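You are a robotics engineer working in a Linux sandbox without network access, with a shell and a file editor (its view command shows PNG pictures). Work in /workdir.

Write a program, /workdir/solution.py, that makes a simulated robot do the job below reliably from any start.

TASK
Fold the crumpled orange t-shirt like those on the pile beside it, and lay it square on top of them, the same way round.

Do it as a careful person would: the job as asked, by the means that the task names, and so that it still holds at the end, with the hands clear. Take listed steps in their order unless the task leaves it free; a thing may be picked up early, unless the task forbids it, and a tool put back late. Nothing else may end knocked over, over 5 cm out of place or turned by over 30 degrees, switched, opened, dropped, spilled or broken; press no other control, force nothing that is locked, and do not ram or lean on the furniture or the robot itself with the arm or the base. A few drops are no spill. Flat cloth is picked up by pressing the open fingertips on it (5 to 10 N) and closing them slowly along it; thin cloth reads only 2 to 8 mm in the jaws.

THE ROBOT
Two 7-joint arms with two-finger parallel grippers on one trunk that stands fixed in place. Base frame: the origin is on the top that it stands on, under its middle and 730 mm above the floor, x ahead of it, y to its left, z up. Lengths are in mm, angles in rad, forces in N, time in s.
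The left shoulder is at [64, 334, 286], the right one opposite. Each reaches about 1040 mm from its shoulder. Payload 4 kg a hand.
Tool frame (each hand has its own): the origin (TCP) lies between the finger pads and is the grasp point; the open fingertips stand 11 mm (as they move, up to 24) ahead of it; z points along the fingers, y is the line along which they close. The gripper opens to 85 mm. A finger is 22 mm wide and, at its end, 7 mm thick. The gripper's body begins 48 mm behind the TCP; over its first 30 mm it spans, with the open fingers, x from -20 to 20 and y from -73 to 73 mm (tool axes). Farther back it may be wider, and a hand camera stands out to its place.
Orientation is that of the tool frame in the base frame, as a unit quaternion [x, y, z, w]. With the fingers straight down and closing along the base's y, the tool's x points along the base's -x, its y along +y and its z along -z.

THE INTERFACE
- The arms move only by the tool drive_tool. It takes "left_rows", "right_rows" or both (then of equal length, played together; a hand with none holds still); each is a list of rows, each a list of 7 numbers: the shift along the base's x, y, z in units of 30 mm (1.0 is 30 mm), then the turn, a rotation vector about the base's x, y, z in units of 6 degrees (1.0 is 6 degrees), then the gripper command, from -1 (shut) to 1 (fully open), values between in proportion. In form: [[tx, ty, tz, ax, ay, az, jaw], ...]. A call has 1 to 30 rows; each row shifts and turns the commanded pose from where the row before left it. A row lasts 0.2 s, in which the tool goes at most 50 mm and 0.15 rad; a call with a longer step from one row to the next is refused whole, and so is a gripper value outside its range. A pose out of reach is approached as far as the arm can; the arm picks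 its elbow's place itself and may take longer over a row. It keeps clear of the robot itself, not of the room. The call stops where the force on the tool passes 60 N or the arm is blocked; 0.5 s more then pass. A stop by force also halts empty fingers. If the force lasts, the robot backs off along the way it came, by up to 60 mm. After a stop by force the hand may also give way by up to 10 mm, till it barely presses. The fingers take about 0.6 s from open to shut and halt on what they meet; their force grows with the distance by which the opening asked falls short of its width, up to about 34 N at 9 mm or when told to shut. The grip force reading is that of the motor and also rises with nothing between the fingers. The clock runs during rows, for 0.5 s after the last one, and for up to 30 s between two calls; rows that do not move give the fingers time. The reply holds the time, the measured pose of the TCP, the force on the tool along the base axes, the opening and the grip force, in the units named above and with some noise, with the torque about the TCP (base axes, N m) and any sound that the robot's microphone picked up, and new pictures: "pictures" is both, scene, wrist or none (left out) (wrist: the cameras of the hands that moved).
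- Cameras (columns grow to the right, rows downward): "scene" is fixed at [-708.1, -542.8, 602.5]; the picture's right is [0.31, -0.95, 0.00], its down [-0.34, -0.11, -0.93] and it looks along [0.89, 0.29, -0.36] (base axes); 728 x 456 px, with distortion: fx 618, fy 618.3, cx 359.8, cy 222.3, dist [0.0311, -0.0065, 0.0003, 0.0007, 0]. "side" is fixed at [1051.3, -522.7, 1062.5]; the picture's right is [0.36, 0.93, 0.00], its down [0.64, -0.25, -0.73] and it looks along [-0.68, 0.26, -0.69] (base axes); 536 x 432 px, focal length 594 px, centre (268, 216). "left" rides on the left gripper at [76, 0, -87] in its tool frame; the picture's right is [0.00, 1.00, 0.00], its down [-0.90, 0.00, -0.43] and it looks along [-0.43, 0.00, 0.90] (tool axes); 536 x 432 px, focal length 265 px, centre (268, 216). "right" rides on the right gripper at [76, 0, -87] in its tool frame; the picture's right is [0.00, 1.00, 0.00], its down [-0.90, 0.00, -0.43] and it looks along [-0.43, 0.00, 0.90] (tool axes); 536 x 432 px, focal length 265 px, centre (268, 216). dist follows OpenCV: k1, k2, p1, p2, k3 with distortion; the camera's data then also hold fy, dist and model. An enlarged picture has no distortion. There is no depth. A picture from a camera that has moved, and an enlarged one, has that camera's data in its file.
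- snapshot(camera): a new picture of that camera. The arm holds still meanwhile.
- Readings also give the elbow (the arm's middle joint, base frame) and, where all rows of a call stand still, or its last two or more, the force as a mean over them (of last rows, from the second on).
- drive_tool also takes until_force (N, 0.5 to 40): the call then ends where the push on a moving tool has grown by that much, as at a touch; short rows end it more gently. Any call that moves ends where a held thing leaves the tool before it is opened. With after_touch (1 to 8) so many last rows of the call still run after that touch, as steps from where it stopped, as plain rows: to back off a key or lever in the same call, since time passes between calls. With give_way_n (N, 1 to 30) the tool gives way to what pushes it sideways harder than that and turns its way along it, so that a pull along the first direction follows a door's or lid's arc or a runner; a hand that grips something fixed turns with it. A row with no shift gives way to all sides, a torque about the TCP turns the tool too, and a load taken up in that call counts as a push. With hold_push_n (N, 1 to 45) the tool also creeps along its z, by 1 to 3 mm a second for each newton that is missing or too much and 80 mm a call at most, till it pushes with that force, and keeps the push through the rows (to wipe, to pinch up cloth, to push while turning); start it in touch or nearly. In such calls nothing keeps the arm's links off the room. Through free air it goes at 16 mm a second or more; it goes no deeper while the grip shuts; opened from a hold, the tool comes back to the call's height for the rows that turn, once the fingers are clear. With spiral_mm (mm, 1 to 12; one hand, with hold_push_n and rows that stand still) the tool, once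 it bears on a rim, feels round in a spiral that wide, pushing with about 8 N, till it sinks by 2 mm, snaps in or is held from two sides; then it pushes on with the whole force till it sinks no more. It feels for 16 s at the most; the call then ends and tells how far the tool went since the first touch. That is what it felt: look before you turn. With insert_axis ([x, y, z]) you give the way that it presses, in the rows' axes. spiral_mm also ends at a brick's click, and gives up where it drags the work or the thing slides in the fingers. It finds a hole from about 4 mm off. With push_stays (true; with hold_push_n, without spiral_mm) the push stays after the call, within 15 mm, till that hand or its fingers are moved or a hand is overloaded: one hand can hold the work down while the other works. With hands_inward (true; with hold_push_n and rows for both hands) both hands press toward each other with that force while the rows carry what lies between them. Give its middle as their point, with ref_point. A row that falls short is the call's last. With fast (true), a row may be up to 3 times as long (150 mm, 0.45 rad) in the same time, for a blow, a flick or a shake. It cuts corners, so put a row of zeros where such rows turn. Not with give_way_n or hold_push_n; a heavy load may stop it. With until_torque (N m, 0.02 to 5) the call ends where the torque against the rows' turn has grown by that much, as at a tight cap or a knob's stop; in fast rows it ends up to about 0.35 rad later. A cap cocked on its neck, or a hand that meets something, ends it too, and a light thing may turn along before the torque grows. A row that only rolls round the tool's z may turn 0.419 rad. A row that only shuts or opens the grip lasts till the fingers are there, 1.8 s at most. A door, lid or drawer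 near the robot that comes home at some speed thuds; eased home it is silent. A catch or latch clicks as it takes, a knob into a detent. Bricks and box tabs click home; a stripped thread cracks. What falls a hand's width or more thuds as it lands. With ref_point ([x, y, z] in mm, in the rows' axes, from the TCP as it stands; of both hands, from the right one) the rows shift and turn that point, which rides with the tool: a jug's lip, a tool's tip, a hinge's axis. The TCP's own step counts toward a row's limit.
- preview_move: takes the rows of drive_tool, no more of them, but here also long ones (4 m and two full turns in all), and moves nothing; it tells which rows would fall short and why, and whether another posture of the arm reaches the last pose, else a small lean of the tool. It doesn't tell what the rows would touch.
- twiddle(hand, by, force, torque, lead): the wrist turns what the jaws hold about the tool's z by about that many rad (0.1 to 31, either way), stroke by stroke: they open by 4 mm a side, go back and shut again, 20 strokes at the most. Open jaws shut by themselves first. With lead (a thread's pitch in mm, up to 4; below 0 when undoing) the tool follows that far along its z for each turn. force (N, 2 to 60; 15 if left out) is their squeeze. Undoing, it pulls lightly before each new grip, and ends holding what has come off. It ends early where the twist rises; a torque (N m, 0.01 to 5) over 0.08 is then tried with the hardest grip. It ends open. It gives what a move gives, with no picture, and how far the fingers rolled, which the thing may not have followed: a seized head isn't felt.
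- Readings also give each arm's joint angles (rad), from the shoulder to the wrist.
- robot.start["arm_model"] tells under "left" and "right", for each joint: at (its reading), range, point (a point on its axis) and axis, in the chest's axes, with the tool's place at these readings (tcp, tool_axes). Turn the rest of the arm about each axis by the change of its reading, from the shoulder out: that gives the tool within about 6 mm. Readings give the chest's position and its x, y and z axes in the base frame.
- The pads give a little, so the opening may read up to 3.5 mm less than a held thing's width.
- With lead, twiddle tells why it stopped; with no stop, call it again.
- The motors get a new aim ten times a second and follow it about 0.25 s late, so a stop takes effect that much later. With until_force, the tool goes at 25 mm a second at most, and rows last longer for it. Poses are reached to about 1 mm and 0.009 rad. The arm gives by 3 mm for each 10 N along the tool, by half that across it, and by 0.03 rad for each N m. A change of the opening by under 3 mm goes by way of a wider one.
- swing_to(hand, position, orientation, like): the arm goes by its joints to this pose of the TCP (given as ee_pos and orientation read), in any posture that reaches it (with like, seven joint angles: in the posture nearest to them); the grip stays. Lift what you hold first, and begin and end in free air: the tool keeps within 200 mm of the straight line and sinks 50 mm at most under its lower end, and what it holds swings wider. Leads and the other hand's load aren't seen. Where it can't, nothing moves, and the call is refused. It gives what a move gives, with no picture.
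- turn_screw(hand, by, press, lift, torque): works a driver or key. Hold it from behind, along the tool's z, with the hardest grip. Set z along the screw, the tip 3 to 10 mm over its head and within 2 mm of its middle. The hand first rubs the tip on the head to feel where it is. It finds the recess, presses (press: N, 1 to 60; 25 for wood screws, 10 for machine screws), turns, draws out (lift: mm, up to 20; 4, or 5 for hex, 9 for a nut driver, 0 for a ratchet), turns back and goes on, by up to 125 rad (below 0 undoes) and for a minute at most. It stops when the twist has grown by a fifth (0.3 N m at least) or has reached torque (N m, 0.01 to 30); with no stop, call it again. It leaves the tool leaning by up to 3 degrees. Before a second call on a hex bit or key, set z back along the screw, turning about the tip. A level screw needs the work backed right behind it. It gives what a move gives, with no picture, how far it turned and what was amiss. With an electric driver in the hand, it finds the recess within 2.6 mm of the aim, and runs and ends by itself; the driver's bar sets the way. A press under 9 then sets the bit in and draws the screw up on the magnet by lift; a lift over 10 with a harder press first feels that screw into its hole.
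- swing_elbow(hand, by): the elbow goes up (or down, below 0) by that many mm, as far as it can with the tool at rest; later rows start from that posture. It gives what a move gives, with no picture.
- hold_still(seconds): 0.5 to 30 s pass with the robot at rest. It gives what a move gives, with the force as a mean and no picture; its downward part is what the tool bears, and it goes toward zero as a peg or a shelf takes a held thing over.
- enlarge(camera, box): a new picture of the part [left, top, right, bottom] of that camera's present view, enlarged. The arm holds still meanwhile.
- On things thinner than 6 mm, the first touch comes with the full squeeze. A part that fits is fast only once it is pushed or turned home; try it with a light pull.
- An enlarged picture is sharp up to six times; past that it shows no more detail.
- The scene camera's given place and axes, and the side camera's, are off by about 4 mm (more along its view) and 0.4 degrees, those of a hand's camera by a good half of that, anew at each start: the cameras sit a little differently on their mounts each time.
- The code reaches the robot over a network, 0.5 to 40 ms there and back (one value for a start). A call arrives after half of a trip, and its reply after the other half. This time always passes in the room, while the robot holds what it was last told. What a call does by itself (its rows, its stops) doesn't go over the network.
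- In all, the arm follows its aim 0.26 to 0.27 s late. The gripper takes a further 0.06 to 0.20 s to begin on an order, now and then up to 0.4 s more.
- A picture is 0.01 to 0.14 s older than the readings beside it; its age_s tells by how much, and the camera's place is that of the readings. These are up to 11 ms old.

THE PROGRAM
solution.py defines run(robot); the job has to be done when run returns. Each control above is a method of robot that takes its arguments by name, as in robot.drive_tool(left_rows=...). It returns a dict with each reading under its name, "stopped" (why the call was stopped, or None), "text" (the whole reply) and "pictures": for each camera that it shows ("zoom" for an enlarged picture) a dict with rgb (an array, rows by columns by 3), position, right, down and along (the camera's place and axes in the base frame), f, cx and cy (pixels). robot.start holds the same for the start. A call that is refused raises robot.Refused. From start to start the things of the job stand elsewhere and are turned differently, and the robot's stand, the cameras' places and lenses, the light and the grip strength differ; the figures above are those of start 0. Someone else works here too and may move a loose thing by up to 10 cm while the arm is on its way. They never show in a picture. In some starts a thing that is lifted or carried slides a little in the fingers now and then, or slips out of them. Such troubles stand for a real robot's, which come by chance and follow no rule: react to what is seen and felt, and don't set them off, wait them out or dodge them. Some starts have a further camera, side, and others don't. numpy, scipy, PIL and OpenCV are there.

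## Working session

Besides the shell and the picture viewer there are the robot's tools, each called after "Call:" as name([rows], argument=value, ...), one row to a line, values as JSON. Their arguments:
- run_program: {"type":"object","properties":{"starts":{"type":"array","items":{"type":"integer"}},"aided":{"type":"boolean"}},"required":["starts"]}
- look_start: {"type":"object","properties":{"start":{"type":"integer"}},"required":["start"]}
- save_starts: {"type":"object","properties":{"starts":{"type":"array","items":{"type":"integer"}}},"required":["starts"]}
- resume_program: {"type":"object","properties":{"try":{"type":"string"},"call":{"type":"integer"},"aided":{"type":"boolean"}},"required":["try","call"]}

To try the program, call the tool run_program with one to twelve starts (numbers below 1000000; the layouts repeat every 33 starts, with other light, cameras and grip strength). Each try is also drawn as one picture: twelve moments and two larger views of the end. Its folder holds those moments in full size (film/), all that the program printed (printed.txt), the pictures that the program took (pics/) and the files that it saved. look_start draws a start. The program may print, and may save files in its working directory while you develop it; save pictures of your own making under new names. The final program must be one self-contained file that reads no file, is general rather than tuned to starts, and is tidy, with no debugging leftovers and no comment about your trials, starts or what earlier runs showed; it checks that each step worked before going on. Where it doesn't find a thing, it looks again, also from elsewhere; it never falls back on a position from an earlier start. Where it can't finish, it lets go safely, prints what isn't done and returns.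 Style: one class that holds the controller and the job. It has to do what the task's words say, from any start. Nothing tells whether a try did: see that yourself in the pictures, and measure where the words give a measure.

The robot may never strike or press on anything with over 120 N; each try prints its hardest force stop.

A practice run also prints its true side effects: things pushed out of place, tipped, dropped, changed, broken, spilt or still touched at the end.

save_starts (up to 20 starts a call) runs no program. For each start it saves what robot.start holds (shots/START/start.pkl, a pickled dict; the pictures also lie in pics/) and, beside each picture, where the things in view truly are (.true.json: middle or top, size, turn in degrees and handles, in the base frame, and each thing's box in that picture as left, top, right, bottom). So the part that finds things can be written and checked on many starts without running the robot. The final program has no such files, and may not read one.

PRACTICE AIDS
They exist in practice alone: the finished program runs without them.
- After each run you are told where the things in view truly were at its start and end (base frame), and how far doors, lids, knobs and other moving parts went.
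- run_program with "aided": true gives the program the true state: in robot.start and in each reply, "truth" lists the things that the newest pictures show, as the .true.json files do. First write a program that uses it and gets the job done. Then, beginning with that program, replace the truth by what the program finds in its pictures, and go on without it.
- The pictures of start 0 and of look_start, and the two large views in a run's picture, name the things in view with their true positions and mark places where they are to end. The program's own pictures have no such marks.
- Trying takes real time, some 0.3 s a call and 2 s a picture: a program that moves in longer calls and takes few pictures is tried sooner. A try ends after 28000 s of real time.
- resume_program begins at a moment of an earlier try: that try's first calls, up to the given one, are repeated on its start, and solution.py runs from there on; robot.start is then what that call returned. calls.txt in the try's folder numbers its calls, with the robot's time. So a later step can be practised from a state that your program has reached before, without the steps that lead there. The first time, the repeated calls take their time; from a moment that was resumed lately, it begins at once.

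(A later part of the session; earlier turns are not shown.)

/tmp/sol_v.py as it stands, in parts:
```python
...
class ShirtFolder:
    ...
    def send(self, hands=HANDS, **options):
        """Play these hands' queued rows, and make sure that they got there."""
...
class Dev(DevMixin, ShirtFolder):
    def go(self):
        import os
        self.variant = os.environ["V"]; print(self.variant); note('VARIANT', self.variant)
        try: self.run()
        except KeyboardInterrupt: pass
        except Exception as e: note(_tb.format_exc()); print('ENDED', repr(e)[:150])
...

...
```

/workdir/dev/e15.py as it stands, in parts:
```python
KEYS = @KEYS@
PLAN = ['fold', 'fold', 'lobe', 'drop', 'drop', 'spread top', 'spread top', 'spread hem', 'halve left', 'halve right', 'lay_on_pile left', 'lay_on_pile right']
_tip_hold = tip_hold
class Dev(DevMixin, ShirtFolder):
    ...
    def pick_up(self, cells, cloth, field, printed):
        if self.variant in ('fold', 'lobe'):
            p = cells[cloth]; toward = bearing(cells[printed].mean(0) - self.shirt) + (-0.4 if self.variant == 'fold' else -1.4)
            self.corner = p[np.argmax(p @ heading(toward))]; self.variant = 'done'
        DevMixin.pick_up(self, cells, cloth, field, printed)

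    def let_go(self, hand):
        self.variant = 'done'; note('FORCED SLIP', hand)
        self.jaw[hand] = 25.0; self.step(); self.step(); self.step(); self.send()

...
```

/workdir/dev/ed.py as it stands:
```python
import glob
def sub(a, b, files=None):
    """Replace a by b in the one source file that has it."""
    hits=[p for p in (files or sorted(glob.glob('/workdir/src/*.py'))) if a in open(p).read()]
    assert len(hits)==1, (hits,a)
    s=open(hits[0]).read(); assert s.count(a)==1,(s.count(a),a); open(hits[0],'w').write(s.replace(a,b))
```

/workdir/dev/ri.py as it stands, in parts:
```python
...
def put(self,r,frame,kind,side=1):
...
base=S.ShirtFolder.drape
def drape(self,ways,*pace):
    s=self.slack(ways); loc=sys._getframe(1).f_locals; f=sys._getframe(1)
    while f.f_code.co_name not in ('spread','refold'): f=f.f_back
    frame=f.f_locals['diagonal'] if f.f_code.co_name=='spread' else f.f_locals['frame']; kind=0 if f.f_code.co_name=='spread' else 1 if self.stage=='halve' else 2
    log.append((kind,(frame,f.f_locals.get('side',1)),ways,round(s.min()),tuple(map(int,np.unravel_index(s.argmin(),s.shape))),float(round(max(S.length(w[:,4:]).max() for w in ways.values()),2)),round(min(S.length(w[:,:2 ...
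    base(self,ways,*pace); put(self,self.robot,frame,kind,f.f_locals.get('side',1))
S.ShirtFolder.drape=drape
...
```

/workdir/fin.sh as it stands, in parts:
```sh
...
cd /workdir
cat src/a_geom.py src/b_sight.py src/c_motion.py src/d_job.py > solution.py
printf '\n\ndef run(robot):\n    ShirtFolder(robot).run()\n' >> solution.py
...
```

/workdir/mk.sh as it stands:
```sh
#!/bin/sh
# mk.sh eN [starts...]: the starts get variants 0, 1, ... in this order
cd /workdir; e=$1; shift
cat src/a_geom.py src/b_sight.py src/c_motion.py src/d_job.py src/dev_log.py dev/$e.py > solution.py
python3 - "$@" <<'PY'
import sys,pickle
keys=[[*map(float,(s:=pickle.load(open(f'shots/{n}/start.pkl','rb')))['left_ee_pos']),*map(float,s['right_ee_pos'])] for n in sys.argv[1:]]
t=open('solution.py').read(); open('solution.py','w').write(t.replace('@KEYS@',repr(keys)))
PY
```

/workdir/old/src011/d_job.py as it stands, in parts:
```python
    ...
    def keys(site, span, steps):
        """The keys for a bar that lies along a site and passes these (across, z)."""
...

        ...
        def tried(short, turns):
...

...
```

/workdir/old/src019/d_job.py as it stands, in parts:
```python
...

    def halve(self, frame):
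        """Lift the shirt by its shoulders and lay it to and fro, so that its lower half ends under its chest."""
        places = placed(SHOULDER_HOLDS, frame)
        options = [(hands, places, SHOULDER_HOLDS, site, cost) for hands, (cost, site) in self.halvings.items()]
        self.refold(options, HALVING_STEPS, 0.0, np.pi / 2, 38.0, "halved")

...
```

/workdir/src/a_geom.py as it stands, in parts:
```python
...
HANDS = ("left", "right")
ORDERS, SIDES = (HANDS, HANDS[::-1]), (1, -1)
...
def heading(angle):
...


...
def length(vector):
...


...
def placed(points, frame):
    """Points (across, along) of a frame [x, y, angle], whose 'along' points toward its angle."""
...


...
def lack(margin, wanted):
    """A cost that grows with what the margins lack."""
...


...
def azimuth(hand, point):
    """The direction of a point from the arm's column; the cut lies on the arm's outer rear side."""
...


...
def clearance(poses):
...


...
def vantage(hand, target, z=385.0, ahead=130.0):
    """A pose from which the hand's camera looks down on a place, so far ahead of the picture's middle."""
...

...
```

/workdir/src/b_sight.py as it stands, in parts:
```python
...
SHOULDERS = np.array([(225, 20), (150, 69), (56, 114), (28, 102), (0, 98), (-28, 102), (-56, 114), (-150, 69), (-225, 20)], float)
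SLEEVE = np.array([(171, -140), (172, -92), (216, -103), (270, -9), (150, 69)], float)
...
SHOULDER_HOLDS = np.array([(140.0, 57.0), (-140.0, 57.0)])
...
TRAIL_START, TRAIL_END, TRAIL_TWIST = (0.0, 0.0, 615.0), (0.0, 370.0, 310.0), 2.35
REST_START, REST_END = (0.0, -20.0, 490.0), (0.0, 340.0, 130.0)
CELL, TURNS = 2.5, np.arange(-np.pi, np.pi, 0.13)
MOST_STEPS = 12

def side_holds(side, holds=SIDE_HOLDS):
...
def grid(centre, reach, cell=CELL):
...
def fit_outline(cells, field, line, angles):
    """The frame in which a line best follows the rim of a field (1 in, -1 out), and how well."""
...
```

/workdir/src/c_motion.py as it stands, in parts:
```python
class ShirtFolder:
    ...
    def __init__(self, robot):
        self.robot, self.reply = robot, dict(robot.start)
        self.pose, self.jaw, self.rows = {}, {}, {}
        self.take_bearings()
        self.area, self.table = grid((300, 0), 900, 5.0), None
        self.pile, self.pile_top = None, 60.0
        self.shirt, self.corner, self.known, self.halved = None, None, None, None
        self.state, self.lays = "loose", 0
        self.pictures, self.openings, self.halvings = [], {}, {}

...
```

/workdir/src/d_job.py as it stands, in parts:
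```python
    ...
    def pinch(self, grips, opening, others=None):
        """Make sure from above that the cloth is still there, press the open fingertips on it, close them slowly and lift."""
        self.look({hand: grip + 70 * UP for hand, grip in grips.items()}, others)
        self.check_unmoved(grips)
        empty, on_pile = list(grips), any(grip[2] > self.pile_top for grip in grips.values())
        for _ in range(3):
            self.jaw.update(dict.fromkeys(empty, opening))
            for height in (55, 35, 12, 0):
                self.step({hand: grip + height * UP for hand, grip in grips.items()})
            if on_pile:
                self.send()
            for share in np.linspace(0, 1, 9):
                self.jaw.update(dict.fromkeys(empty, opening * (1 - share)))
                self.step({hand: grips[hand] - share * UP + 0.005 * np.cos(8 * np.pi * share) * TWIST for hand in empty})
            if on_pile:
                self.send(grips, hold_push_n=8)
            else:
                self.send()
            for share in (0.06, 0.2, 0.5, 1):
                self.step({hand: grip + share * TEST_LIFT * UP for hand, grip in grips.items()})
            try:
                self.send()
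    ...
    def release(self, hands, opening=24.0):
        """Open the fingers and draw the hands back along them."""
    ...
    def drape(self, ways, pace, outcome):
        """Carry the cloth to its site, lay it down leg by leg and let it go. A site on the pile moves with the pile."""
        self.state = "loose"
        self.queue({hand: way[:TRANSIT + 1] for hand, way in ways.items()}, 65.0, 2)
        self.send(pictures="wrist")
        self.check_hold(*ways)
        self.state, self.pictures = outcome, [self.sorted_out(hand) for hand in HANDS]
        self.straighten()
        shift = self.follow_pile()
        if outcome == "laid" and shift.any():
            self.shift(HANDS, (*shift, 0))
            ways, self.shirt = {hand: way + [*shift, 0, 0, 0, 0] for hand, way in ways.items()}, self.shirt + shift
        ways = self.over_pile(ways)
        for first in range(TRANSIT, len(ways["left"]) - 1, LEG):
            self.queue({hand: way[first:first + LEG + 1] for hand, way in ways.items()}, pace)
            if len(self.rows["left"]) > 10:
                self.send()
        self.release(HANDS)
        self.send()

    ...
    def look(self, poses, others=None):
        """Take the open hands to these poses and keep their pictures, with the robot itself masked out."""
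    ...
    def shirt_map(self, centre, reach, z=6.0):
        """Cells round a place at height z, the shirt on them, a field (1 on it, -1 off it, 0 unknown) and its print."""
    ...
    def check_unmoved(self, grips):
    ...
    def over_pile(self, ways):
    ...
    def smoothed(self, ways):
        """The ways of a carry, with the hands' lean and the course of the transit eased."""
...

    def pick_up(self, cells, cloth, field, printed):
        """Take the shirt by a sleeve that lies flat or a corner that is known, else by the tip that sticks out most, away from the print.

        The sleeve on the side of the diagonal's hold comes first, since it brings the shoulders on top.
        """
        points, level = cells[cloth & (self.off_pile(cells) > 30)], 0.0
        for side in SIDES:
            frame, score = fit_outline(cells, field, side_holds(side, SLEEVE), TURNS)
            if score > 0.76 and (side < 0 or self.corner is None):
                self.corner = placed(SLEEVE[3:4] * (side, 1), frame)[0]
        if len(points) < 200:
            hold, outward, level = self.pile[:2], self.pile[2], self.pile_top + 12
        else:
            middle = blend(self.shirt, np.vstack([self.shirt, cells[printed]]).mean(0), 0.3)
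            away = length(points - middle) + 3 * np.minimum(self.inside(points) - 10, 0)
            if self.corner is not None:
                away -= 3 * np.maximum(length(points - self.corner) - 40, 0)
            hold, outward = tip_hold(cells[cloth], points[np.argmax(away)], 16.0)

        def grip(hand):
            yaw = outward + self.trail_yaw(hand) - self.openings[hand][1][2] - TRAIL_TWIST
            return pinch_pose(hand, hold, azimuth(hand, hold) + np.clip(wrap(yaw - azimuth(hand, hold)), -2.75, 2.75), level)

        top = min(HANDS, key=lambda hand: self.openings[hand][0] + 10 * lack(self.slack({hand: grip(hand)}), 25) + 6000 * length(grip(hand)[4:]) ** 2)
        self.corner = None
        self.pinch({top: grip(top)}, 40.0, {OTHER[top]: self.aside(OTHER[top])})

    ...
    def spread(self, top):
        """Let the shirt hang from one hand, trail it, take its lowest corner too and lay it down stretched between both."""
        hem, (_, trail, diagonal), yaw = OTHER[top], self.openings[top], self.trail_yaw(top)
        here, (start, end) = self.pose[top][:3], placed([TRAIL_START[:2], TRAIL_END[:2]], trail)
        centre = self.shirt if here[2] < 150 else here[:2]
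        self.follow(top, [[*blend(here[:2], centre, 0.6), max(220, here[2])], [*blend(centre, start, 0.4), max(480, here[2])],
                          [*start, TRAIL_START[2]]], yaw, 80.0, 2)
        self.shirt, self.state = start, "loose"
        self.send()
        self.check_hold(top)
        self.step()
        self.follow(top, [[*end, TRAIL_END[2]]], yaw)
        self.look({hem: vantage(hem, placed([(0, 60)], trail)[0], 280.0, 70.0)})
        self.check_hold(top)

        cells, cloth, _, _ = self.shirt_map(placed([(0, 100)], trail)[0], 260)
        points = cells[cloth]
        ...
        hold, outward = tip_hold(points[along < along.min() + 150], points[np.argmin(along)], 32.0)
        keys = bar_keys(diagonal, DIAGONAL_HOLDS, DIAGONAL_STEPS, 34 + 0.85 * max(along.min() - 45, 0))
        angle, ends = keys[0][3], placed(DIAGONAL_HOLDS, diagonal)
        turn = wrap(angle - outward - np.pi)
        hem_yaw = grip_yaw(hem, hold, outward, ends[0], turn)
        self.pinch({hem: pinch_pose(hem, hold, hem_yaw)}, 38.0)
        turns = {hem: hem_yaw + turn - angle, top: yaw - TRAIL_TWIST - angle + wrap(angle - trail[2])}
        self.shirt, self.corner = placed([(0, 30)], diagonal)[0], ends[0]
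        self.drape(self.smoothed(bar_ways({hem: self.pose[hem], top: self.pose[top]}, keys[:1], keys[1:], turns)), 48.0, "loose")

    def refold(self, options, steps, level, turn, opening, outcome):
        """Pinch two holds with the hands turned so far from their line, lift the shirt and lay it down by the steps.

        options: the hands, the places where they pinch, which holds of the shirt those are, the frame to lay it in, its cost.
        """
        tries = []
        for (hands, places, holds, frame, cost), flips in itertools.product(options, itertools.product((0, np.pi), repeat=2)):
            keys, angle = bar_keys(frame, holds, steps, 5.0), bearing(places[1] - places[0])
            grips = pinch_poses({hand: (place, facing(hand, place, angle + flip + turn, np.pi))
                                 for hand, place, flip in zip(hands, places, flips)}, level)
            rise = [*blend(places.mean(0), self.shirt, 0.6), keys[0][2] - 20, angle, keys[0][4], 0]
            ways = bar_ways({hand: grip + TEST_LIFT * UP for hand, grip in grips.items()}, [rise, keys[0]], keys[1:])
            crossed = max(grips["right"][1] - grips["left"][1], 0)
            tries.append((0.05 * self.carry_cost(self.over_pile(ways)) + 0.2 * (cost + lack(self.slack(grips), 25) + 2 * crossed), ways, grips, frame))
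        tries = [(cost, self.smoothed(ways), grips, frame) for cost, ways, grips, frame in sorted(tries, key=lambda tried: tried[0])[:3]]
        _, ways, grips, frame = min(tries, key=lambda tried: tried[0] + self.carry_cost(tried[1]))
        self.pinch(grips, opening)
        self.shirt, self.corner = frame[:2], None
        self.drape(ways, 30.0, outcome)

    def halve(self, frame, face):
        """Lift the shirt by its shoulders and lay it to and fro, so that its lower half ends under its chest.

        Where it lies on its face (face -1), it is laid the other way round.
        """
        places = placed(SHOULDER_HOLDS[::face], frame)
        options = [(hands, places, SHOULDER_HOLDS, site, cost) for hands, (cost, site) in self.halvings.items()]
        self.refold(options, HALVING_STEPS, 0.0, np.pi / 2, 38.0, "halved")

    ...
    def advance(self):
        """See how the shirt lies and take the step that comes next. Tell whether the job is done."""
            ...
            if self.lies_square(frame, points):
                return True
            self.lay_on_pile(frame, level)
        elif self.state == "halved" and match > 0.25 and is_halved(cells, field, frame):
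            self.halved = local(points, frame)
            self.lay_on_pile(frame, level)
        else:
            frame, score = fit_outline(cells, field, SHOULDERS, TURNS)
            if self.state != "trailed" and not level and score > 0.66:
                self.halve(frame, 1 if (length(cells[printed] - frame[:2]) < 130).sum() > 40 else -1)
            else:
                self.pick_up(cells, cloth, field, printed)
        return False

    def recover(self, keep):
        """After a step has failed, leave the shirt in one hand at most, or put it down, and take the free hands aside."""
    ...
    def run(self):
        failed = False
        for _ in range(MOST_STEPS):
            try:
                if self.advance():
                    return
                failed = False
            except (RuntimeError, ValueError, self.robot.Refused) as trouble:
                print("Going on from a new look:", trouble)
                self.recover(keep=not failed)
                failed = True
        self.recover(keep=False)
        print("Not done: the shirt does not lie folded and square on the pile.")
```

```bash
cd /workdir; grep -h "  drape" runs/01[89]_*/log.txt runs/021_*/log.txt | sed 's/.*least margin \(\S*\) at.*/\1/' | sort -n | head -20 | tr '\n' ' '; python3 - <<'EOF'
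import sys; sys.path.insert(0,'dev')
from ed import sub
sub('''    It gives way to a partner whose wrist leans toward it.
''','''    It gives way to a partner whose wrist leans toward it, or whose camera would meet its own.
''')
sub('''        lean += np.minimum((partner[..., 4:] * apart).sum(-1) + 0.05, 0) * (apart * ahead).sum(-1)
''','''        outward, toward = (apart * ahead).sum(-1), (apart * heading(partner[..., 3])).sum(-1)
        crowded = np.maximum(1.25 - length((pose - partner)[..., :2]) / 190, 0) * (toward - outward > 1.8)
        lean += np.minimum((partner[..., 4:] * apart).sum(-1) + 0.05 - crowded, 0) * outward
''')
sub('''def cleared(starts''','''def cheapest(costs):
    """The cheapest course through a stack of square grids, from the middle of the first and by one cell at a time."""
    cells, course = grid((0, 0), len(costs[0]) // 2, 1).reshape(-1, 2), [np.zeros(2)]
    for index in range(len(costs) - 1, 0, -1):
        costs[index - 1] += ndimage.minimum_filter(costs[index], 3, mode="nearest")
    for cost in costs[1:]:
        course.append(cells[np.argmin(np.where(length(cells - course[-1]) < 1.5, cost.ravel(), np.inf))])
    return np.array(course)


def cleared(starts''')
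sub('''    def carry_cost(self, ways):
        return lack(self.slack(ways), 30).mean() + sum(500 * (way[:, 4:] ** 2).mean() + 20 * ((way[:, 3] - azimuth(hand, way)) ** 2).mean()
                                                       for hand, way in ways.items())
''','''    def leant(self, ways):
        """The ways of a carry, with each hand in turn leaning as far as it takes to reach round the robot's own parts."""
        found, leans = {}, np.pad(grid((0, 0), 1.4, 0.2), ((0, 0), (0, 0), (4, 0)))
        for hand in 2 * list(ways):
            poses = {**{other: way[:, None, None] for other, way in found.items()}, hand: ways[hand][:, None, None] + leans}
            course = cheapest(lack(self.slack(poses), 30) + 300 * length(leans) ** 2 + 1e5 * np.maximum(length(poses[hand][..., 4:]) - 1.3, 0))
            found[hand] = ways[hand].copy()
            found[hand][1:, 4:] += 0.2 * ndimage.gaussian_filter1d(course, 1.5, axis=0)[1:]
        return found

    def carry_cost(self, ways):
        slack = self.slack(ways)
        strains = [500 * (way[:, 4:] ** 2).mean() + 20 * ((way[:, 3] - azimuth(hand, way)) ** 2).mean() for hand, way in ways.items()]
        return lack(slack, 30).mean() + sum(strains)
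''')
sub('''            tries.append((0.05 * self.carry_cost(self.over_pile(ways)) + 0.2 * (cost + lack(self.slack(grips), 25) + 2 * crossed), ways, grips, frame))
        tries = [(cost, self.smoothed(ways), grips, frame) for cost, ways, grips, frame in sorted(tries, key=lambda tried: tried[0])[:3]]
        _, ways, grips, frame = min(tries, key=lambda tried: tried[0] + self.carry_cost(tried[1]))
''','''            tries.append((0.2 * (cost + lack(self.slack(grips), 25) + 2 * crossed), self.over_pile(ways), grips, frame))
        for prepare in (dict, self.leant):
            ranked = [(cost + 0.05 * self.carry_cost(ways := prepare(plain)), ways, grips, frame) for cost, plain, grips, frame in tries]
            best = [(cost, self.smoothed(ways), grips, frame) for cost, ways, grips, frame in sorted(ranked, key=lambda tried: tried[0])[:3]]
            _, ways, grips, frame = min(best, key=lambda tried: tried[0] + self.carry_cost(tried[1]))
            if clearance(ways).min() > -10:
                break
''')
EOF
./mk.sh e14; timeout 500 python3 dev/ri.py 7 2>&1 | tail -15; grep -E "STAGE|TROUBLE|option|drape|plans" /tmp/mock/7/log.txt | cut -c1-250 | head -40;  tail -32 /tmp/mock/7/log.txt | cut -c1-150
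```

```text
-4.0 -0.0 -0.0 -0.0 2.0 3.0 6.0 6.0 7.0 7.0 7.0 8.0 8.0 8.0 8.0 8.0 8.0 8.0 8.0 9.0 ['pick_up', 'spread', 'halve', 'lay_on_pile']
start 7: t=103 awake=68 calls=38 wall=22 {} [(43, (24, 69), 0.29, 148), (39, (54, 70), 0.08, 189), (1, (34, 17), 0.9, 76)]
plans 2.6 {('left', 'right'): (np.float64(78608.91109679469), array([263.  ,  80.  ,  -2.66])), ('right', 'left'): (np.float64(78471.93356852197), array([302.  , 130.  ,  -0.54]))} {'right': (np.float64(79547.79862123166), array([306.  ,  34.  ,  -1.
STAGE pick_up []
STAGE spread ['left']
    option ['right', 'left'] [[195.3, 32.0, 1.4], [390.7, 273.8, 0.2]] -> [[43.3, -159.5, 1.1], [245.9, 276.6, -2.0]] 36 36 43.0 [24, 69]
  drape ['right', 'left'] [[43.3, -159.5, 1.1], [245.9, 276.6, -2.0]] least margin 43.0 at (np.int64(24), np.int64(69)) lean 0.29
STAGE halve [array([275.54,  76.92,   0.26]), 1]
    option ['right', 'left'] [[367.0, -43.4, 0.3], [294.9, 227.1, 0.3]] -> [[271.4, -12.1, -0.5], [413.2, 223.6, -0.5]] 41 41 39.0 [54, 70]
    option ['right', 'left'] [[367.0, -43.4, 3.4], [294.9, 227.1, 0.3]] -> [[271.4, -12.1, 2.6], [413.2, 223.6, -0.5]] 81 81 39.0 [54, 70]
    option ['left', 'right'] [[367.0, -43.4, 0.3], [294.1, 226.9, 3.4]] -> [[157.8, 180.3, -2.7], [284.8, -63.7, 0.5]] 7431 2242 -46.0 [13, 41]
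  drape ['right', 'left'] [[271.4, -12.1, -0.5], [413.2, 223.6, -0.5]] least margin 39.0 at (np.int64(54), np.int64(70)) lean 0.08
STAGE lay_on_pile [array([324.26, 135.84,  -0.48]), 0.0]
    option ['left', 'right'] [[162.6, 100.5, -3.6], [342.3, 6.9, 2.7]] -> [[-248.4, 300.3, -4.7], [-248.4, 102.2, 1.6]] 4873 707 -22.0 [40, 27]
    option ['left', 'right'] [[161.5, 101.1, -0.5], [343.9, 6.1, 2.7]] -> [[-248.4, 300.3, -1.6], [-248.4, 102.2, 1.6]] 8090 715 -23.0 [42, 27]
    option ['right', 'left'] [[161.7, 101.0, 2.7], [341.8, 7.2, -3.6]] -> [[-248.4, 300.3, 1.6], [-248.4, 102.2, -4.7]] 25098 9804 -67.0 [23, 39]
    option ['left', 'right'] [[162.6, 100.5, -3.6], [342.3, 6.9, 2.7]] -> [[-248.4, 300.3, -4.7], [-248.4, 102.2, 1.6]] 629 479 -20.0 [39, 26]
    option ['right', 'left'] [[161.7, 101.0, 2.7], [341.8, 7.2, -0.5]] -> [[-248.4, 300.3, 1.6], [-248.4, 102.2, -1.6]] 1218 1053 -36.0 [44, 39]
    option ['left', 'right'] [[161.5, 101.1, -0.5], [343.9, 6.1, 2.7]] -> [[-248.4, 300.3, -1.6], [-248.4, 102.2, 1.6]] 215 218 1.0 [34, 17]
  drape ['left', 'right'] [[-248.4, 300.3, -1.6], [-248.4, 102.2, 1.6]] least margin 1.0 at (np.int64(34), np.int64(17)) lean 0.9
     r [344.   6.  78.] [ 2.66 -0.22  0.11] err [ 0.1 -0.1 -0. ] 0.0 F[0, 0, 0] w3.0 g35.0 q[0 0 0 0 0 0 0] E0
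     TRUTH {'centre': [289.0, 127.0, 20.0], 'own_corners': [[477.0, 174.0, 10.0], [317.0, -46.0, 11.0], [172.0, -73.0, 2.0], [425.0, 351.0, 5.0]], 'ne
  drape ['left', 'right'] [[-248.4, 300.3, -1.6], [-248.4, 102.2, 1.6]] least margin 1.0 at (np.int64(34), np.int64(17)) lean 0.9
#34 [21 t=91.0 cpu 0.0] drive_tool n=18 {'pictures': 'wrist', 'fast': True}
     l [-203.  300.  470.] [-1.57  0.06  0.03] err [ 0. -0. -0.] 0.0 F[0, 0, 0] w3.0 g35.0 q[0 0 0 0 0 0 0] E0
     r [-203.  102.  470.] [ 1.57 -0.9  -0.04] err [ 0. -0. -0.] 0.0 F[0, 0, 0] w3.0 g35.0 q[0 0 0 0 0 0 0] E0
     TRUTH {'centre': [-206.0, 203.0, 344.0], 'own_corners': [[-192.0, 79.0, 212.0], [-246.0, 92.0, 409.0], [-233.0, 199.0, 296.0], [-196.0, 189.0, 10
SHOT hang lay_on_pile 34
  > fit_outline (array([-219.99,  376.23,   -1.61]), np.float64(0.4435304651603538))
  pile fit [-72.56 174.92  -0.04]
  pile band 0.0 0.81 [0. 0.]
#35 [21 t=93.7 cpu 0.1] drive_tool n=11 {}
     l [-10. 300. 259.] [-1.57  0.71  0.28] err [ 0.  0. -0.] 0.0 F[0, 0, 0] w3.0 g35.0 q[0 0 0 0 0 0 0] E0
     r [-10. 102. 259.] [ 1.57 -0.32  0.12] err [ 0. -0. -0.] 0.0 F[0, 0, 0] w3.0 g35.0 q[0 0 0 0 0 0 0] E0
     TRUTH {'centre': [-30.0, 209.0, 151.0], 'own_corners': [[-92.0, 86.0, 69.0], [-34.0, 100.0, 178.0], [-13.0, 211.0, 78.0], [-176.0, 203.0, 75.0]],
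#36 [21 t=96.4 cpu 0.0] drive_tool n=11 {}
     l [-188.  300.  110.] [-1.57  0.67  0.22] err [ 0. -0. -0.] 0.0 F[0, 0, 0] w3.0 g35.0 q[0 0 0 0 0 0 0] E0
     r [-188.  102.  110.] [ 1.57 -0.66 -0.21] err [ 0. -0. -0.] 0.0 F[0, 0, 0] w3.0 g35.0 q[0 0 0 0 0 0 0] E0
     TRUTH {'centre': [-137.0, 187.0, 79.0], 'own_corners': [[-123.0, 75.0, 48.0], [-192.0, 91.0, 69.0], [-66.0, 174.0, 75.0], [-220.0, 183.0, 69.0]],
#37 [22 t=99.2 cpu 0.0] drive_tool n=9 {}
     l [-284.  288.  143.] [-1.57  0.64  0.22] err [0. 0. 0.] 0.0 F[0, 0, 0] w24.0 g0.0 q[0 0 0 0 0 0 0] E0
     r [-203.  114.  134.] [ 1.57 -0.86 -0.23] err [-0. -0. -0.] 0.0 F[0, 0, 0] w24.0 g0.0 q[0 0 0 0 0 0 0] E0
     TRUTH {'centre': [-192.0, 189.0, 77.0], 'own_corners': [[-153.0, 93.0, 110.0], [-245.0, 138.0, 134.0], [-119.0, 152.0, 74.0], [-266.0, 165.0, 54.
#38 [22 t=102.9 cpu 0.5] drive_tool n=16 {'pictures': 'wrist', 'fast': True}
     l [-181.  150.  330.] [-2.5  -0.09 -0.07] err [0.1 0.  0. ] 0.0 F[0, 0, 0] w85.0 g0.0 q[0 0 0 0 0 0 0] E0
     r [ 496. -441.  520.] [-0.25  0.29 -0.07] err [-0.  0.  0.] 0.0 F[0, 0, 0] w24.0 g0.0 q[0 0 0 0 0 0 0] E0
     TRUTH {'centre': [-147.0, 188.0, 69.0], 'own_corners': [[-100.0, 68.0, 69.0], [-194.0, 68.0, 69.0], [-146.0, 184.0, 69.0], [-148.0, 184.0, 69.0]]
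SHOT after lay_on_pile 38
  > find_print (array([-128.86,  155.68,   -1.5 ]), np.float32(0.3157175))
  extents [[0.0, 0.0], [-153.0, 0.0], [-159.0, 89.0], [-167.0, 88.0], [0.0, 0.0]] widths [[-90.0, 119.0], [-85.0, 124.0], [-81.0, 128.0], [-77.0, 129.
  END print [-19.  46.] 0.07 out 17.0 abcdn [[-47.0, 133.0], [47.0, 133.0], [-1.0, 17.0], [1.0, 17.0], [-0.0, 124.0]]
  > find_print (array([-128.86,  155.68,   -1.5 ]), np.float32(0.3157175))
```

```bash
cd /workdir; python3 dev/seq.py '021_*' | cut -c1-200
```

```text
== runs/021_start134 ['fold']
  0 start    open 0.20 0.45 0.58 0.58   pick_up spread [R:b146 w3 far d335] put_down
  1 put_down open 0.27 0.57 0.54 0.74   pick_up spread [R:d21 w4 far b471] {L:b37 w3 R:d20 w4}
  2 spread   open 0.68 0.84             halve 1 {L:c135 w4 R:d131 w4}
  3 halve    open 0.44                 
== runs/021_start136 ['fold']
  0 start    open 0.20 0.42 0.61 0.61   pick_up spread [R:b148 w3 far d318] put_down
  1 put_down open 0.29 0.52 0.56 0.49   pick_up spread [R:d18 w4 far b408] {L:b56 w4 R:d18 w4}
  2 spread   open 0.48 0.48 0.51 0.52   pick_up spread [R:b113 w2 far n362] {L:n43 w3 R:b114 w2}
  3 spread   open 0.60 0.57 0.68 0.69   pick_up spread [R:n96 w3 far b372] {L:b39 w3 R:n83 w3}
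  4 spread   open 0.43 0.55 0.47 0.49   pick_up spread [R:b24 w4 far d377] put_down
  5 put_down open 0.28 0.54 0.60 0.60   pick_up spread [R:n53 w4 far a399] {L:a24 w5 R:n53 w3}
  6 spread   open 0.44 0.36 0.65 0.62   pick_up spread [R:a45 w7 far c382] {L:c37 w7 R:a42 w7}
  7 spread   open 0.30 0.45 0.45 0.46   pick_up spread [R:c35 w6 far a402] {L:a33 w3 R:c33 w6}
  8 spread   open 0.49 0.74             halve -1 {L:d129 w3 R:c58 w4}
  9 halve    open 0.41 0.51 0.54 0.64   pick_up spread [R:c12 w7 far a399] {L:a35 w4 R:c9 w7}
 10 spread   open 0.55 0.68             halve -1 {L:d126 w4 R:c98 w2}
== runs/021_start137 ['drop']
  0 start    open 0.20 0.42 0.59 0.62   pick_up spread !the cloth slipped out
  1 spread   open 0.22 0.49 0.56 0.59   pick_up spread [R:b175 w5 far d317] put_down
  2 put_down open 0.23 0.60 0.49 0.44   pick_up spread [R:n95 w5 far b335] put_down
  3 put_down open 0.31 0.67             halve -1 {L:a80 w4 R:d38 w4}
  4 halve    open 0.40 0.42 0.59 0.83   pick_up spread [R:b32 w3 far d459] {L:d37 w4 R:b31 w3}
  5 spread   open 0.62 0.49 0.60 0.86   pick_up spread [R:c27 w3 far a440] {L:a42 w4 R:c25 w3}
  6 spread   open 0.65 0.92             halve -1 {L:n129 w4 R:c124 w4}
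  7 halve    open 0.46 0.36 0.60 0.68   pick_up spread [R:a23 w4 far c442] {L:c42 w5 R:a22 w4}
  8 spread   open 0.34 0.59 0.51 0.48   pick_up spread [R:c86 w3 far a342] put_down
  9 put_down open 0.28 0.50 0.56 0.53   pick_up spread [R:a43 w3 far c350] put_down
 10 put_down open 0.33 0.50 0.45 0.55   pick_up spread [R:c59 w4 far a399] {L:a42 w4 R:c58 w4}
 11 spread   open 0.56 0.60 0.88 0.56   pick_up spread [R:a54 w4 far c399] {L:n50 w7 R:a55 w4}
 12 spread   open 0.38 0.47 0.65 0.66   pick_up !the shirt has been mov
 13 pick_up  open 0.38 0.48 0.65 0.67   pick_up
== runs/021_start138 ['halve right']
  0 start    open 0.20 0.44 0.57 0.60   pick_up spread [R:d22 w4 far b473] {L:b51 w2 R:d19 w4}
  1 spread   open 0.62 0.84             halve 1 !the cloth slipped out spread [L:c148 w3 far a433] {L:c130 w3 R:a34 w6}
  2 spread   open 0.49 0.63 0.71 0.62   pick_up spread [L:a73 w4 far c351] put_down
  3 put_down open 0.29 0.55 0.44 0.51   pick_up spread [R:n78 w5 far a362] put_down
  4 put_down open 0.27 0.65 0.50 0.53   pick_up spread [R:a64 w4 far c364] put_down
  5 put_down open 0.28 0.59 0.66 0.70   pick_up spread [R:n81 w4 far b361] put_down
  6 put_down open 0.36 0.60 0.51 0.50   pick_up spread [R:b94 w3 far n398] {L:n22 w3 R:b86 w2}
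  7 spread   open 0.43 0.44 0.49 0.49   pick_up spread [R:n93 w4 far a343] put_down
  8 put_down open 0.31 0.45 0.63 0.56   pick_up spread [R:a78 w4 far c411] {L:c42 w7 R:a67 w4}
  9 spread   open 0.42 0.46 0.67 0.57   pick_up spread [R:n53 w7 far b306] put_down
 10 put_down open 0.26 0.49 0.54 0.52   pick_up spread [R:a110 w4 far c372] {L:d47 w4 R:a116 w4}
 11 spread   open 0.58 0.45 0.67 0.65   pick_up spread [R:d137 w3 far b390] {L:b77 w3 R:d125 w3}
== runs/021_start140 ['spread top']
  0 start    open 0.20 0.42 0.60 0.60   pick_up spread [R:d28 w4 far b479] !the cloth slipped out spread [L:b38 w2 far d512] {L:b35 w2 R:d32 w4}
  1 spread   open 0.59 0.79             halve -1 {L:c140 w3 R:d99 w3}
  2 halve    open 0.35 0.57 0.60 0.60   pick_up spread [R:d5 w5 far c364] put_down
  3 put_down open 0.28 0.58 0.53 0.44   pick_up spread [R:c65 w4 far a348] put_down
  4 put_down open 0.31 0.56 0.76 0.58   pick_up spread [R:a43 w4 far c342] put_down
  5 put_down open 0.27 0.53 0.58 0.55   pick_up spread [R:c26 w3 far a432] {L:a40 w6 R:c25 w3}
  6 spread   open 0.59 0.81             halve -1 {L:d129 w3 R:c116 w4}
  7 halve    open 0.47 0.50 0.56 0.57   pick_up spread [R:c23 w4 far a430] {L:a41 w5 R:c25 w4}
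  8 spread   open 0.67 0.88             halve -1 {L:n138 w5 R:c134 w3}
  9 halve    open 0.46 0.35 0.60 0.63   pick_up spread [R:a27 w3 far n412] {L:n63 w4 R:a28 w3}
 10 spread   open 0.53 0.44 0.65 0.66   pick_up spread [R:n128 w6 far a311] put_down
== runs/021_start141 ['spread hem']
  0 start    open 0.20 0.43 0.59 0.62   pick_up spread [R:d27 w4 far b448] !the cloth slipped out spread [R:d28 w3 far b485] {L:b34 w3 R:d27 w3}
  1 spread   open 0.62 0.89             halve 1 {L:c135 w4 R:n135 w4}
  2 halve    open 0.45                 
== runs/021_start142 ['halve left']
  0 start    open 0.20 0.46 0.59 0.57   pick_up spread [R:d30 w5 far b464] {L:b45 w2 R:d29 w4}
  1 spread   open 0.65 0.88             halve 1 !the cloth slipped out spread [R:d143 w4 far b407] {L:a57 w6 R:d137 w4}
  2 spread   open 0.69 0.59 0.73 0.58   pick_up spread [R:b102 w4 far c361] put_down
  3 put_down open 0.27 0.43 0.63 0.70   pick_up spread [R:n51 w3 far b372] {L:a39 w7 R:n70 w3}
  4 spread   open 0.33 0.50 0.43 0.59   pick_up spread [R:a38 w2 far c484] {L:c37 w5 R:a36 w2}
  5 spread   open 0.53 0.60 0.61 0.88   pick_up spread [R:d21 w3 far b465] {L:b45 w2 R:d19 w3}
  6 spread   open 0.60 0.90             halve 1 {L:c142 w4 R:d132 w4}
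  7 halve    open 0.46                 
== runs/021_start144 ['lay_on_pile left']
  0 start    open 0.20 0.43 0.60 0.59   pick_up spread [R:d27 w3 far b475] {L:b38 w2 R:d25 w3}
  1 spread   open 0.63 0.88             halve 1 {L:c146 w4 R:d138 w3}
  2 halve    open 0.45                  lay_on_pile !the cloth slipped out spread [R:d199 w3 far b335] put_down
  3 put_down open 0.28 0.72             halve -1 {L:c29 w6 R:d148 w5}
  4 halve    open 0.31 0.63 0.49 0.55   pick_up spread [R:b18 w5 far n404] {L:n33 w5 R:b18 w5}
  5 spread   open 0.46 0.44 0.69 0.68   pick_up !the shirt has been mov
  6 pick_up  open 0.46 0.45 0.69 0.69   pick_up spread [R:b24 w5 far n415] {L:n35 w3 R:b24 w5}
  7 spread   open 0.42 0.46 0.56 0.51   pick_up spread [R:n38 w2 far a401] {L:b83 w7 R:n39 w2}
  8 spread   open 0.36 0.59 0.52 0.51   pick_up spread [R:b39 w4 far d354] put_down
  9 put_down open 0.34 0.55 0.58 0.46   pick_up spread [R:d16 w6 far b368] {L:b23 w4 R:d16 w6}
 10 spread   open 0.45 0.63 0.73 0.51   pick_up spread [R:b35 w2 far d426] {L:d38 w6 R:b35 w2}
 11 spread   open 0.58 0.63 0.59 0.86   pick_up spread [R:c19 w3 far a439] {L:a31 w3 R:c19 w3}
== runs/021_start146 ['lay_on_pile right']
  0 start    open 0.21 0.42 0.60 0.61   pick_up spread [R:d21 w4 far b474] {L:b40 w2 R:d20 w4}
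  1 spread   open 0.65 0.89             halve 1 {L:c133 w4 R:d132 w4}
  2 halve    open 0.46                  lay_on_pile !the cloth slipped out spread [L:a76 w5 far c318] put_down
  3 put_down open 0.24 0.67             halve 1 !the fingers do not get
  4 halve    open 0.24 0.52 0.59 0.51   pick_up spread [R:c179 w3 far a323] put_down
  5 put_down open 0.30 0.57 0.73 0.51   pick_up spread [R:d22 w3 far c405] {L:b134 w3 R:d23 w3}
  6 spread   open 0.48 0.52 0.53 0.51   pick_up spread [L:b119 w4 far d338] put_down
  7 put_down open 0.32 0.48 0.54 0.59   pick_up spread [R:d49 w4 far c385] {L:b23 w4 R:d50 w4}
  8 spread   open 0.42 0.58 0.57 0.52   pick_up spread [L:b29 w3 far d473] {L:b29 w3 R:d96 w4}
  9 spread   open 0.56 0.86             halve -1 {L:c132 w3 R:d48 w5}
 10 halve    open 0.34 0.62 0.57 0.62   pick_up spread [R:d54 w3 far b400] {L:b29 w4 R:d40 w3}
 11 spread   open 0.43 0.38 0.72 0.61   pick_up
== runs/021_start149 ['drop']
  0 start    open 0.20 0.46 0.59 0.60   pick_up spread !the cloth slipped out
  1 spread   open 0.23 0.49 0.59 0.67   pick_up spread [R:d27 w4 far b479] {L:b40 w2 R:d26 w4}
  2 spread   open 0.54 0.60 0.48 0.48   pick_up !the shirt has been mov
  3 pick_up  open 0.54 0.58 0.55 0.52   pick_up !the shirt has been mov
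  4 pick_up  open 0.54 0.58 0.55 0.51   pick_up !the shirt has been mov
  5 pick_up  open 0.54 0.58 0.55 0.51   pick_up !the shirt has been mov
  6 pick_up  open 0.54 0.58 0.54 0.50   pick_up !the shirt has been mov
  7 pick_up  open 0.54 0.59 0.48 0.50   pick_up !the shirt has been mov
  8 pick_up  open 0.54 0.58 0.49 0.51   pick_up spread [R:b51 w2 far n430] {L:n82 w4 R:b57 w2}
  9 spread   open 0.40 0.46 0.66 0.62   pick_up spread [R:a140 w3 far b360] put_down
 10 put_down open 0.35 0.61 0.56 0.65   pick_up spread [R:c19 w4 far a461] {L:a27 w4 R:c20 w4}
 11 spread   open 0.56 0.74             halve -1 {L:n126 w4 R:c113 w4}
 12 halve    open 0.37 0.35 0.59 0.62   pick_up spread [R:b102 w2 far d430] {L:d31 w4 R:b105 w2}
 13 spread   open 0.51 0.62 0.60 0.76   pick_up spread [R:c21 w3 far a488] {L:a37 w5 R:c22 w3}
 14 spread   open 0.54 0.87             halve -1 {L:n138 w4 R:c125 w3}
 15 halve    open 0.34 0.42 0.50 0.61   pick_up spread [R:b116 w4 far d421] {L:d29 w6 R:b117 w3}
== runs/021_start151 ['lobe']
  0 start    open 0.20 0.44 0.58 0.58   pick_up spread [R:b182 w4 far d333] put_down
  1 put_down open 0.27 0.63 0.45 0.52   pick_up spread [R:d34 w5 far c387] {L:c28 w4 R:d34 w5}
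  2 spread   open 0.72 0.66 0.68 0.69   pick_up spread [R:c26 w5 far a438] {L:a31 w4 R:c26 w5}
  3 spread   open 0.57 0.77             halve -1 {L:d143 w2 R:c104 w3}
  4 halve    open 0.50                 
== runs/021_start153 ['spread top']
  0 start    open 0.20 0.50 0.60 0.50   pick_up spread [R:d25 w3 far b475] !the cloth slipped out spread [L:b58 w2 far d489] {L:b57 w2 R:d31 w5}
  1 spread   open 0.59 0.70             halve -1 {L:c44 w2 R:n40 w2}
  2 halve    open 0.48 0.45 0.62 0.62   pick_up spread [R:d16 w4 far b422] {L:b62 w2 R:d17 w3}
  3 spread   open 0.55 0.70             halve 1 {L:n144 w3 R:d121 w2}
  4 halve    open 0.44                 
```

```bash
cd /workdir; python3 - <<'EOF'
import sys; sys.path.insert(0,'dev')
from ed import sub
J=['src/d_job.py']
sub('''        """Carry the cloth to its site, lay it down leg by leg and let it go. A site on the pile moves with the pile."""''',
'''        """Carry the cloth to its site and lay it down leg by leg. A site on the pile moves with the pile."""''')
sub('''                self.send()
        self.release(HANDS)
        self.send()
''','''                self.send()
''')
sub('''        self.drape(ways, 30.0, outcome)
''','''        self.drape(ways, 30.0, outcome)
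        self.release(HANDS)
        self.send()
''')
sub('''keys[:1], keys[1:], turns)), 48.0, "loose")
''','''keys[:1], keys[1:], turns)), 48.0, "loose")
        self.spreads += 1
        if self.spreads > 1 or self.failed:
            self.release([top])
            self.look({top: vantage(top, self.shirt)})
            cells, _, field, _ = self.shirt_map(self.shirt, 380)
            if fit_outline(cells, field, SHOULDERS, diagonal[2] + np.arange(-0.65, 0.7, 0.13))[1] < LIES_OPEN:
                return
        self.release([hand for hand in HANDS if not self.jaw[hand]])
        self.send()
''')
sub('''        """Let the shirt hang from one hand, trail it, take its lowest corner too and lay it down stretched between both."""''',
'''        """Let the shirt hang from one hand, trail it, take its lowest corner too and lay it down stretched between both.

        After a setback, that corner is kept for another go unless the shoulders have come to lie open.
        """''')
sub('''        self.state, self.lays = "loose", 0
''','''        self.state, self.spreads, self.lays, self.failed = "loose", 0, 0, False
''')
sub('''MOST_STEPS = 12''','''LIES_OPEN, MOST_STEPS = 0.66, 30''')
sub('''REST_START, REST_END = (0.0, -20.0, 490.0), (0.0, 340.0, 130.0)''','''REST_START, REST_END = (0.0, -40.0, 440.0), (0.0, 370.0, 100.0)''')
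sub('''    def pick_up(self, cells, cloth, field, printed):''','''    def pick_up(self, cells, cloth, field, printed, face):''',J)
sub('''        The sleeve on the side of the diagonal's hold comes first, since it brings the shoulders on top.
''','''        The sleeve of the diagonal's hold comes first, since it brings the chest on top; its side depends on the face.
''')
sub('''        for side in SIDES:
            frame, score = fit_outline(cells, field, side_holds(side, SLEEVE), TURNS)
            if score > 0.76 and (side < 0 or self.corner is None):''','''        for side in (face, -face):
            frame, score = fit_outline(cells, field, side_holds(side, SLEEVE), TURNS)
            if score > 0.76 and (side != face or self.corner is None):''')
sub('''    def halve(self, frame, face):
        """Lift the shirt by its shoulders and lay it to and fro, so that its lower half ends under its chest.

        Where it lies on its face (face -1), it is laid the other way round.
        """
        places = placed(SHOULDER_HOLDS[::face], frame)
''','''    def halve(self, frame):
        """Lift the shirt by its shoulders and lay it to and fro, so that its lower half ends under its chest."""
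        places = placed(SHOULDER_HOLDS, frame)
''')
sub('''            if self.state != "trailed" and not level and score > 0.66:
                self.halve(frame, 1 if (length(cells[printed] - frame[:2]) < 130).sum() > 40 else -1)
            else:
                self.pick_up(cells, cloth, field, printed)
''','''            face = 1 if (length(cells[printed] - frame[:2]) < 130).sum() > 40 else -1
            if self.state != "trailed" and not level and score > LIES_OPEN:
                if face > 0:
                    self.halve(frame)
                    return False
                self.corner = placed(SLEEVE[3:4], frame)[0]
            self.pick_up(cells, cloth, field, printed, face)
''')
sub('''        self.check_unmoved(grips)
''','''        if not self.failed:
            self.check_unmoved(grips)
''',J)
sub('''        failed = False
        for _ in range(MOST_STEPS):
            try:
                if self.advance():
                    return
                failed = False
''','''        for _ in range(MOST_STEPS):
            try:
                if self.advance():
                    return
                self.failed = False
''')
sub('''                self.recover(keep=not failed)
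                failed = True
''','''                self.recover(keep=not self.failed)
                self.failed = True
''')
EOF
grep -n "def recover" -A22 src/d_job.py | head -5
```

```text
473:    def recover(self, keep):
474-        """After a step has failed, leave the shirt in one hand at most, or put it down, and take the free hands aside."""
475-        self.call("hold_still", seconds=0.5)
476-        self.take_bearings()
477-        aloft = [hand for hand in HANDS if self.holds(hand) and self.pose[hand][2] > self.pile_top + 90]
```

```bash
cd /workdir; python3 - <<'EOF'
import sys; sys.path.insert(0,'dev')
from ed import sub
sub('''        self.spreads += 1
        if self.spreads > 1 or self.failed:''','''        if self.spreads > 1:''')
sub('''        self.shirt, self.state = start, "loose"
''','''        self.shirt, self.state, self.spreads = start, "loose", self.spreads + 1
''')
t=open('dev/e15.py').read()
t=t.replace("PLAN = ['fold', 'fold', 'lobe', 'drop', 'drop', 'spread top', 'spread top', 'spread hem', 'halve left', 'halve right', 'lay_on_pile left', 'lay_on_pile right']","PLAN = ['none', 'none', 'near', 'near', 'fold', 'drop', 'spread top', 'halve left', 'halve right', 'lay_on_pile left', 'lay_on_pile right', 'lobe']")
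t=t.replace("def pick_up(self, cells, cloth, field, printed):","def pick_up(self, cells, cloth, field, printed, face):").replace("DevMixin.pick_up(self, cells, cloth, field, printed)","DevMixin.pick_up(self, cells, cloth, field, printed, face)")
t=t.replace("    def let_go(self, hand):","""    def refold(self, options, *a):
        if self.variant == 'near' and self.stage == 'lay_on_pile': options = [o for o in options if o[2][0, 0] < 0]
        super().refold(options, *a)

    def let_go(self, hand):""").replace("> 4000","> 3700")
open('dev/e16.py','w').write(t)
t=open('dev/ri.py').read()
t=t.replace("base(self,ways,*pace); put(self,self.robot,frame,kind,f.f_locals.get('side',1))","base(self,ways,*pace); self.release(S.HANDS); self.send(); put(self,self.robot,frame,kind,f.f_locals.get('side',1))")
open('dev/ri.py','w').write(t)
EOF
sed -n '/def spread/,/def refold/p' src/d_job.py
```

```text
    def spread(self, top):
        """Let the shirt hang from one hand, trail it, take its lowest corner too and lay it down stretched between both.

        After a setback, that corner is kept for another go unless the shoulders have come to lie open.
        """
        hem, (_, trail, diagonal), yaw = OTHER[top], self.openings[top], self.trail_yaw(top)
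        here, (start, end) = self.pose[top][:3], placed([TRAIL_START[:2], TRAIL_END[:2]], trail)
        centre = self.shirt if here[2] < 150 else here[:2]
        self.follow(top, [[*blend(here[:2], centre, 0.6), max(220, here[2])], [*blend(centre, start, 0.4), max(480, here[2])],
                          [*start, TRAIL_START[2]]], yaw, 80.0, 2)
        self.shirt, self.state, self.spreads = start, "loose", self.spreads + 1
        self.send()
        self.check_hold(top)
        self.step()
        self.follow(top, [[*end, TRAIL_END[2]]], yaw)
        self.look({hem: vantage(hem, placed([(0, 60)], trail)[0], 280.0, 70.0)})
        self.check_hold(top)

        cells, cloth, _, _ = self.shirt_map(placed([(0, 100)], trail)[0], 260)
        points = cells[cloth]
        along = local(points, trail)[:, 1]
        if (along < 170).sum() < 100:
            self.put_down(top)
            return
        hold, outward = tip_hold(points[along < along.min() + 150], points[np.argmin(along)], 32.0)
        keys = bar_keys(diagonal, DIAGONAL_HOLDS, DIAGONAL_STEPS, 34 + 0.85 * max(along.min() - 45, 0))
        angle, ends = keys[0][3], placed(DIAGONAL_HOLDS, diagonal)
        turn = wrap(angle - outward - np.pi)
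        hem_yaw = grip_yaw(hem, hold, outward, ends[0], turn)
        self.pinch({hem: pinch_pose(hem, hold, hem_yaw)}, 38.0)
        turns = {hem: hem_yaw + turn - angle, top: yaw - TRAIL_TWIST - angle + wrap(angle - trail[2])}
        self.shirt, self.corner = placed([(0, 30)], diagonal)[0], ends[0]
        self.drape(self.smoothed(bar_ways({hem: self.pose[hem], top: self.pose[top]}, keys[:1], keys[1:], turns)), 48.0, "loose")
        if self.spreads > 1:
            self.release([top])
            self.look({top: vantage(top, self.shirt)})
            cells, _, field, _ = self.shirt_map(self.shirt, 380)
            if fit_outline(cells, field, SHOULDERS, diagonal[2] + np.arange(-0.65, 0.7, 0.13))[1] < LIES_OPEN:
                return
        self.release([hand for hand in HANDS if not self.jaw[hand]])
        self.send()

    def refold(self, options, steps, level, turn, opening, outcome):
```

Call:
save_starts(starts=[172,205,238,271,173,176,178,182,183,188,185,186])

```text
shots/172: start.pkl, pics/000_scene.true.json, pics/000_right.true.json, pics/000_left.true.json, pics/000_side.true.json
shots/205: start.pkl, pics/000_scene.true.json, pics/000_right.true.json, pics/000_left.true.json, pics/000_side.true.json
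shots/238: start.pkl, pics/000_scene.true.json, pics/000_right.true.json, pics/000_left.true.json, pics/000_side.true.json
shots/271: start.pkl, pics/000_scene.true.json, pics/000_right.true.json, pics/000_left.true.json, pics/000_side.true.json
shots/173: start.pkl, pics/000_scene.true.json, pics/000_right.true.json, pics/000_left.true.json, pics/000_side.true.json
shots/176: start.pkl, pics/000_scene.true.json, pics/000_right.true.json, pics/000_left.true.json, pics/000_side.true.json
shots/178: start.pkl, pics/000_scene.true.json, pics/000_right.true.json, pics/000_left.true.json, pics/000_side.true.json
shots/182: start.pkl, pics/000_scene.true.json, pics/000_right.true.json, pics/000_left.true.json, pics/000_side.true.json
shots/183: start.pkl, pics/000_scene.true.json, pics/000_right.true.json, pics/000_left.true.json, pics/000_side.true.json
shots/188: start.pkl, pics/000_scene.true.json, pics/000_right.true.json, pics/000_left.true.json, pics/000_side.true.json
shots/185: start.pkl, pics/000_scene.true.json, pics/000_right.true.json, pics/000_left.true.json, pics/000_side.true.json
shots/186: start.pkl, pics/000_scene.true.json, pics/000_right.true.json, pics/000_left.true.json, pics/000_side.true.json
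```

```bash
cd /workdir; python3 - <<'EOF'
import sys; sys.path.insert(0,'dev')
from ed import sub
sub('''        if self.spreads > 1:''','''        if self.spreads % 2 == 0:''')
sub('''        After a setback, that corner is kept for another go unless the shoulders have come to lie open.''','''        Every second go keeps hold of that corner for the next one, unless the shoulders have come to lie open.''')
EOF
./mk.sh e14; timeout 500 python3 dev/ri.py 7 4 0 2>&1 | tail -15; ./mk.sh e16 172 205 238 271 173 176 178 182 183 188 185 186; cp -r src old/src024; python3 -m pyflakes solution.py; tail -50 solution.py | cut -c1-200
```

```text
['pick_up', 'spread', 'halve', 'lay_on_pile']
start 7: t=109 awake=74 calls=42 wall=21 {} [(43, (24, 69), 0.29, 148), (39, (54, 70), 0.08, 189), (1, (34, 17), 0.9, 76)]
['pick_up', 'spread', 'halve', 'lay_on_pile']
start 4: t=98 awake=70 calls=38 wall=11 {(1, 23): -24, (2, 23): -23} [(10, (24, 23), 0.53, 136), (29, (63, 61), 0.08, 198), (26, (12, 43), 0.64, 257)]
['pick_up', 'spread', 'halve', 'lay_on_pile']
start 0: t=97 awake=70 calls=39 wall=12 {} [(22, (24, 23), 0.61, 64), (24, (45, 70), 0.56, 132), (30, (64, 19), 0.6, 224)]

KEYS = [[442.5, 534.2, 288.0, 368.9, 73.9, 343.6], [351.7, 486.7, 363.9, 372.7, 51.9, 278.5], [366.7, 523.9, 346.9, 369.0, 73.6, 343.1], [448.8, 526.8, 305.8, 376.0, 16.4, 356.9], [365.4, 90.1, 340.4,
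PLAN = ['none', 'none', 'near', 'near', 'fold', 'drop', 'spread top', 'halve left', 'halve right', 'lay_on_pile left', 'lay_on_pile right', 'lobe']
_tip_hold = tip_hold


class Dev(DevMixin, ShirtFolder):
    def go(self):
        key = np.array([*self.robot.start['left_ee_pos'], *self.robot.start['right_ee_pos']], float)
        self.variant = PLAN[int(np.argmin(length(np.array(KEYS) - key)))]; print(self.variant); note('VARIANT', self.variant)
        try: self.run()
        except KeyboardInterrupt: pass
        except Exception as e: note(_tb.format_exc()); print('ENDED', repr(e)[:150])
        print(getattr(self, 'stages', None))

    def advance(self):
        if _time.time() - self._t0 > 3700: raise KeyboardInterrupt
        return super().advance()

    def lay_on_pile(self, *a):
        if self.variant == 'done': raise KeyboardInterrupt
        DevMixin.lay_on_pile(self, *a)

    def pick_up(self, cells, cloth, field, printed, face):
        if self.variant in ('fold', 'lobe'):
            p = cells[cloth]; toward = bearing(cells[printed].mean(0) - self.shirt) + (-0.4 if self.variant == 'fold' else -1.4)
            self.corner = p[np.argmax(p @ heading(toward))]; self.variant = 'done'
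        DevMixin.pick_up(self, cells, cloth, field, printed, face)

    def refold(self, options, *a):
        if self.variant == 'near' and self.stage == 'lay_on_pile': options = [o for o in options if o[2][0, 0] < 0]
        super().refold(options, *a)

    def let_go(self, hand):
        self.variant = 'done'; note('FORCED SLIP', hand)
        self.jaw[hand] = 25.0; self.step(); self.step(); self.step(); self.send()

    def spread(self, top):
        self.top = top
        DevMixin.spread(self, top)

    def check_hold(self, *hands):
        stage, _, who = self.variant.partition(' ')
        if self.variant == 'drop': self.let_go(hands[0])
        elif stage == self.stage and len(hands) == 2: self.let_go({'top': self.top, 'hem': OTHER[self.top]}.get(who, who))
        super().check_hold(*hands)


def run(robot):
    Dev(robot).go()
python3.13: No module named pyflakes
```

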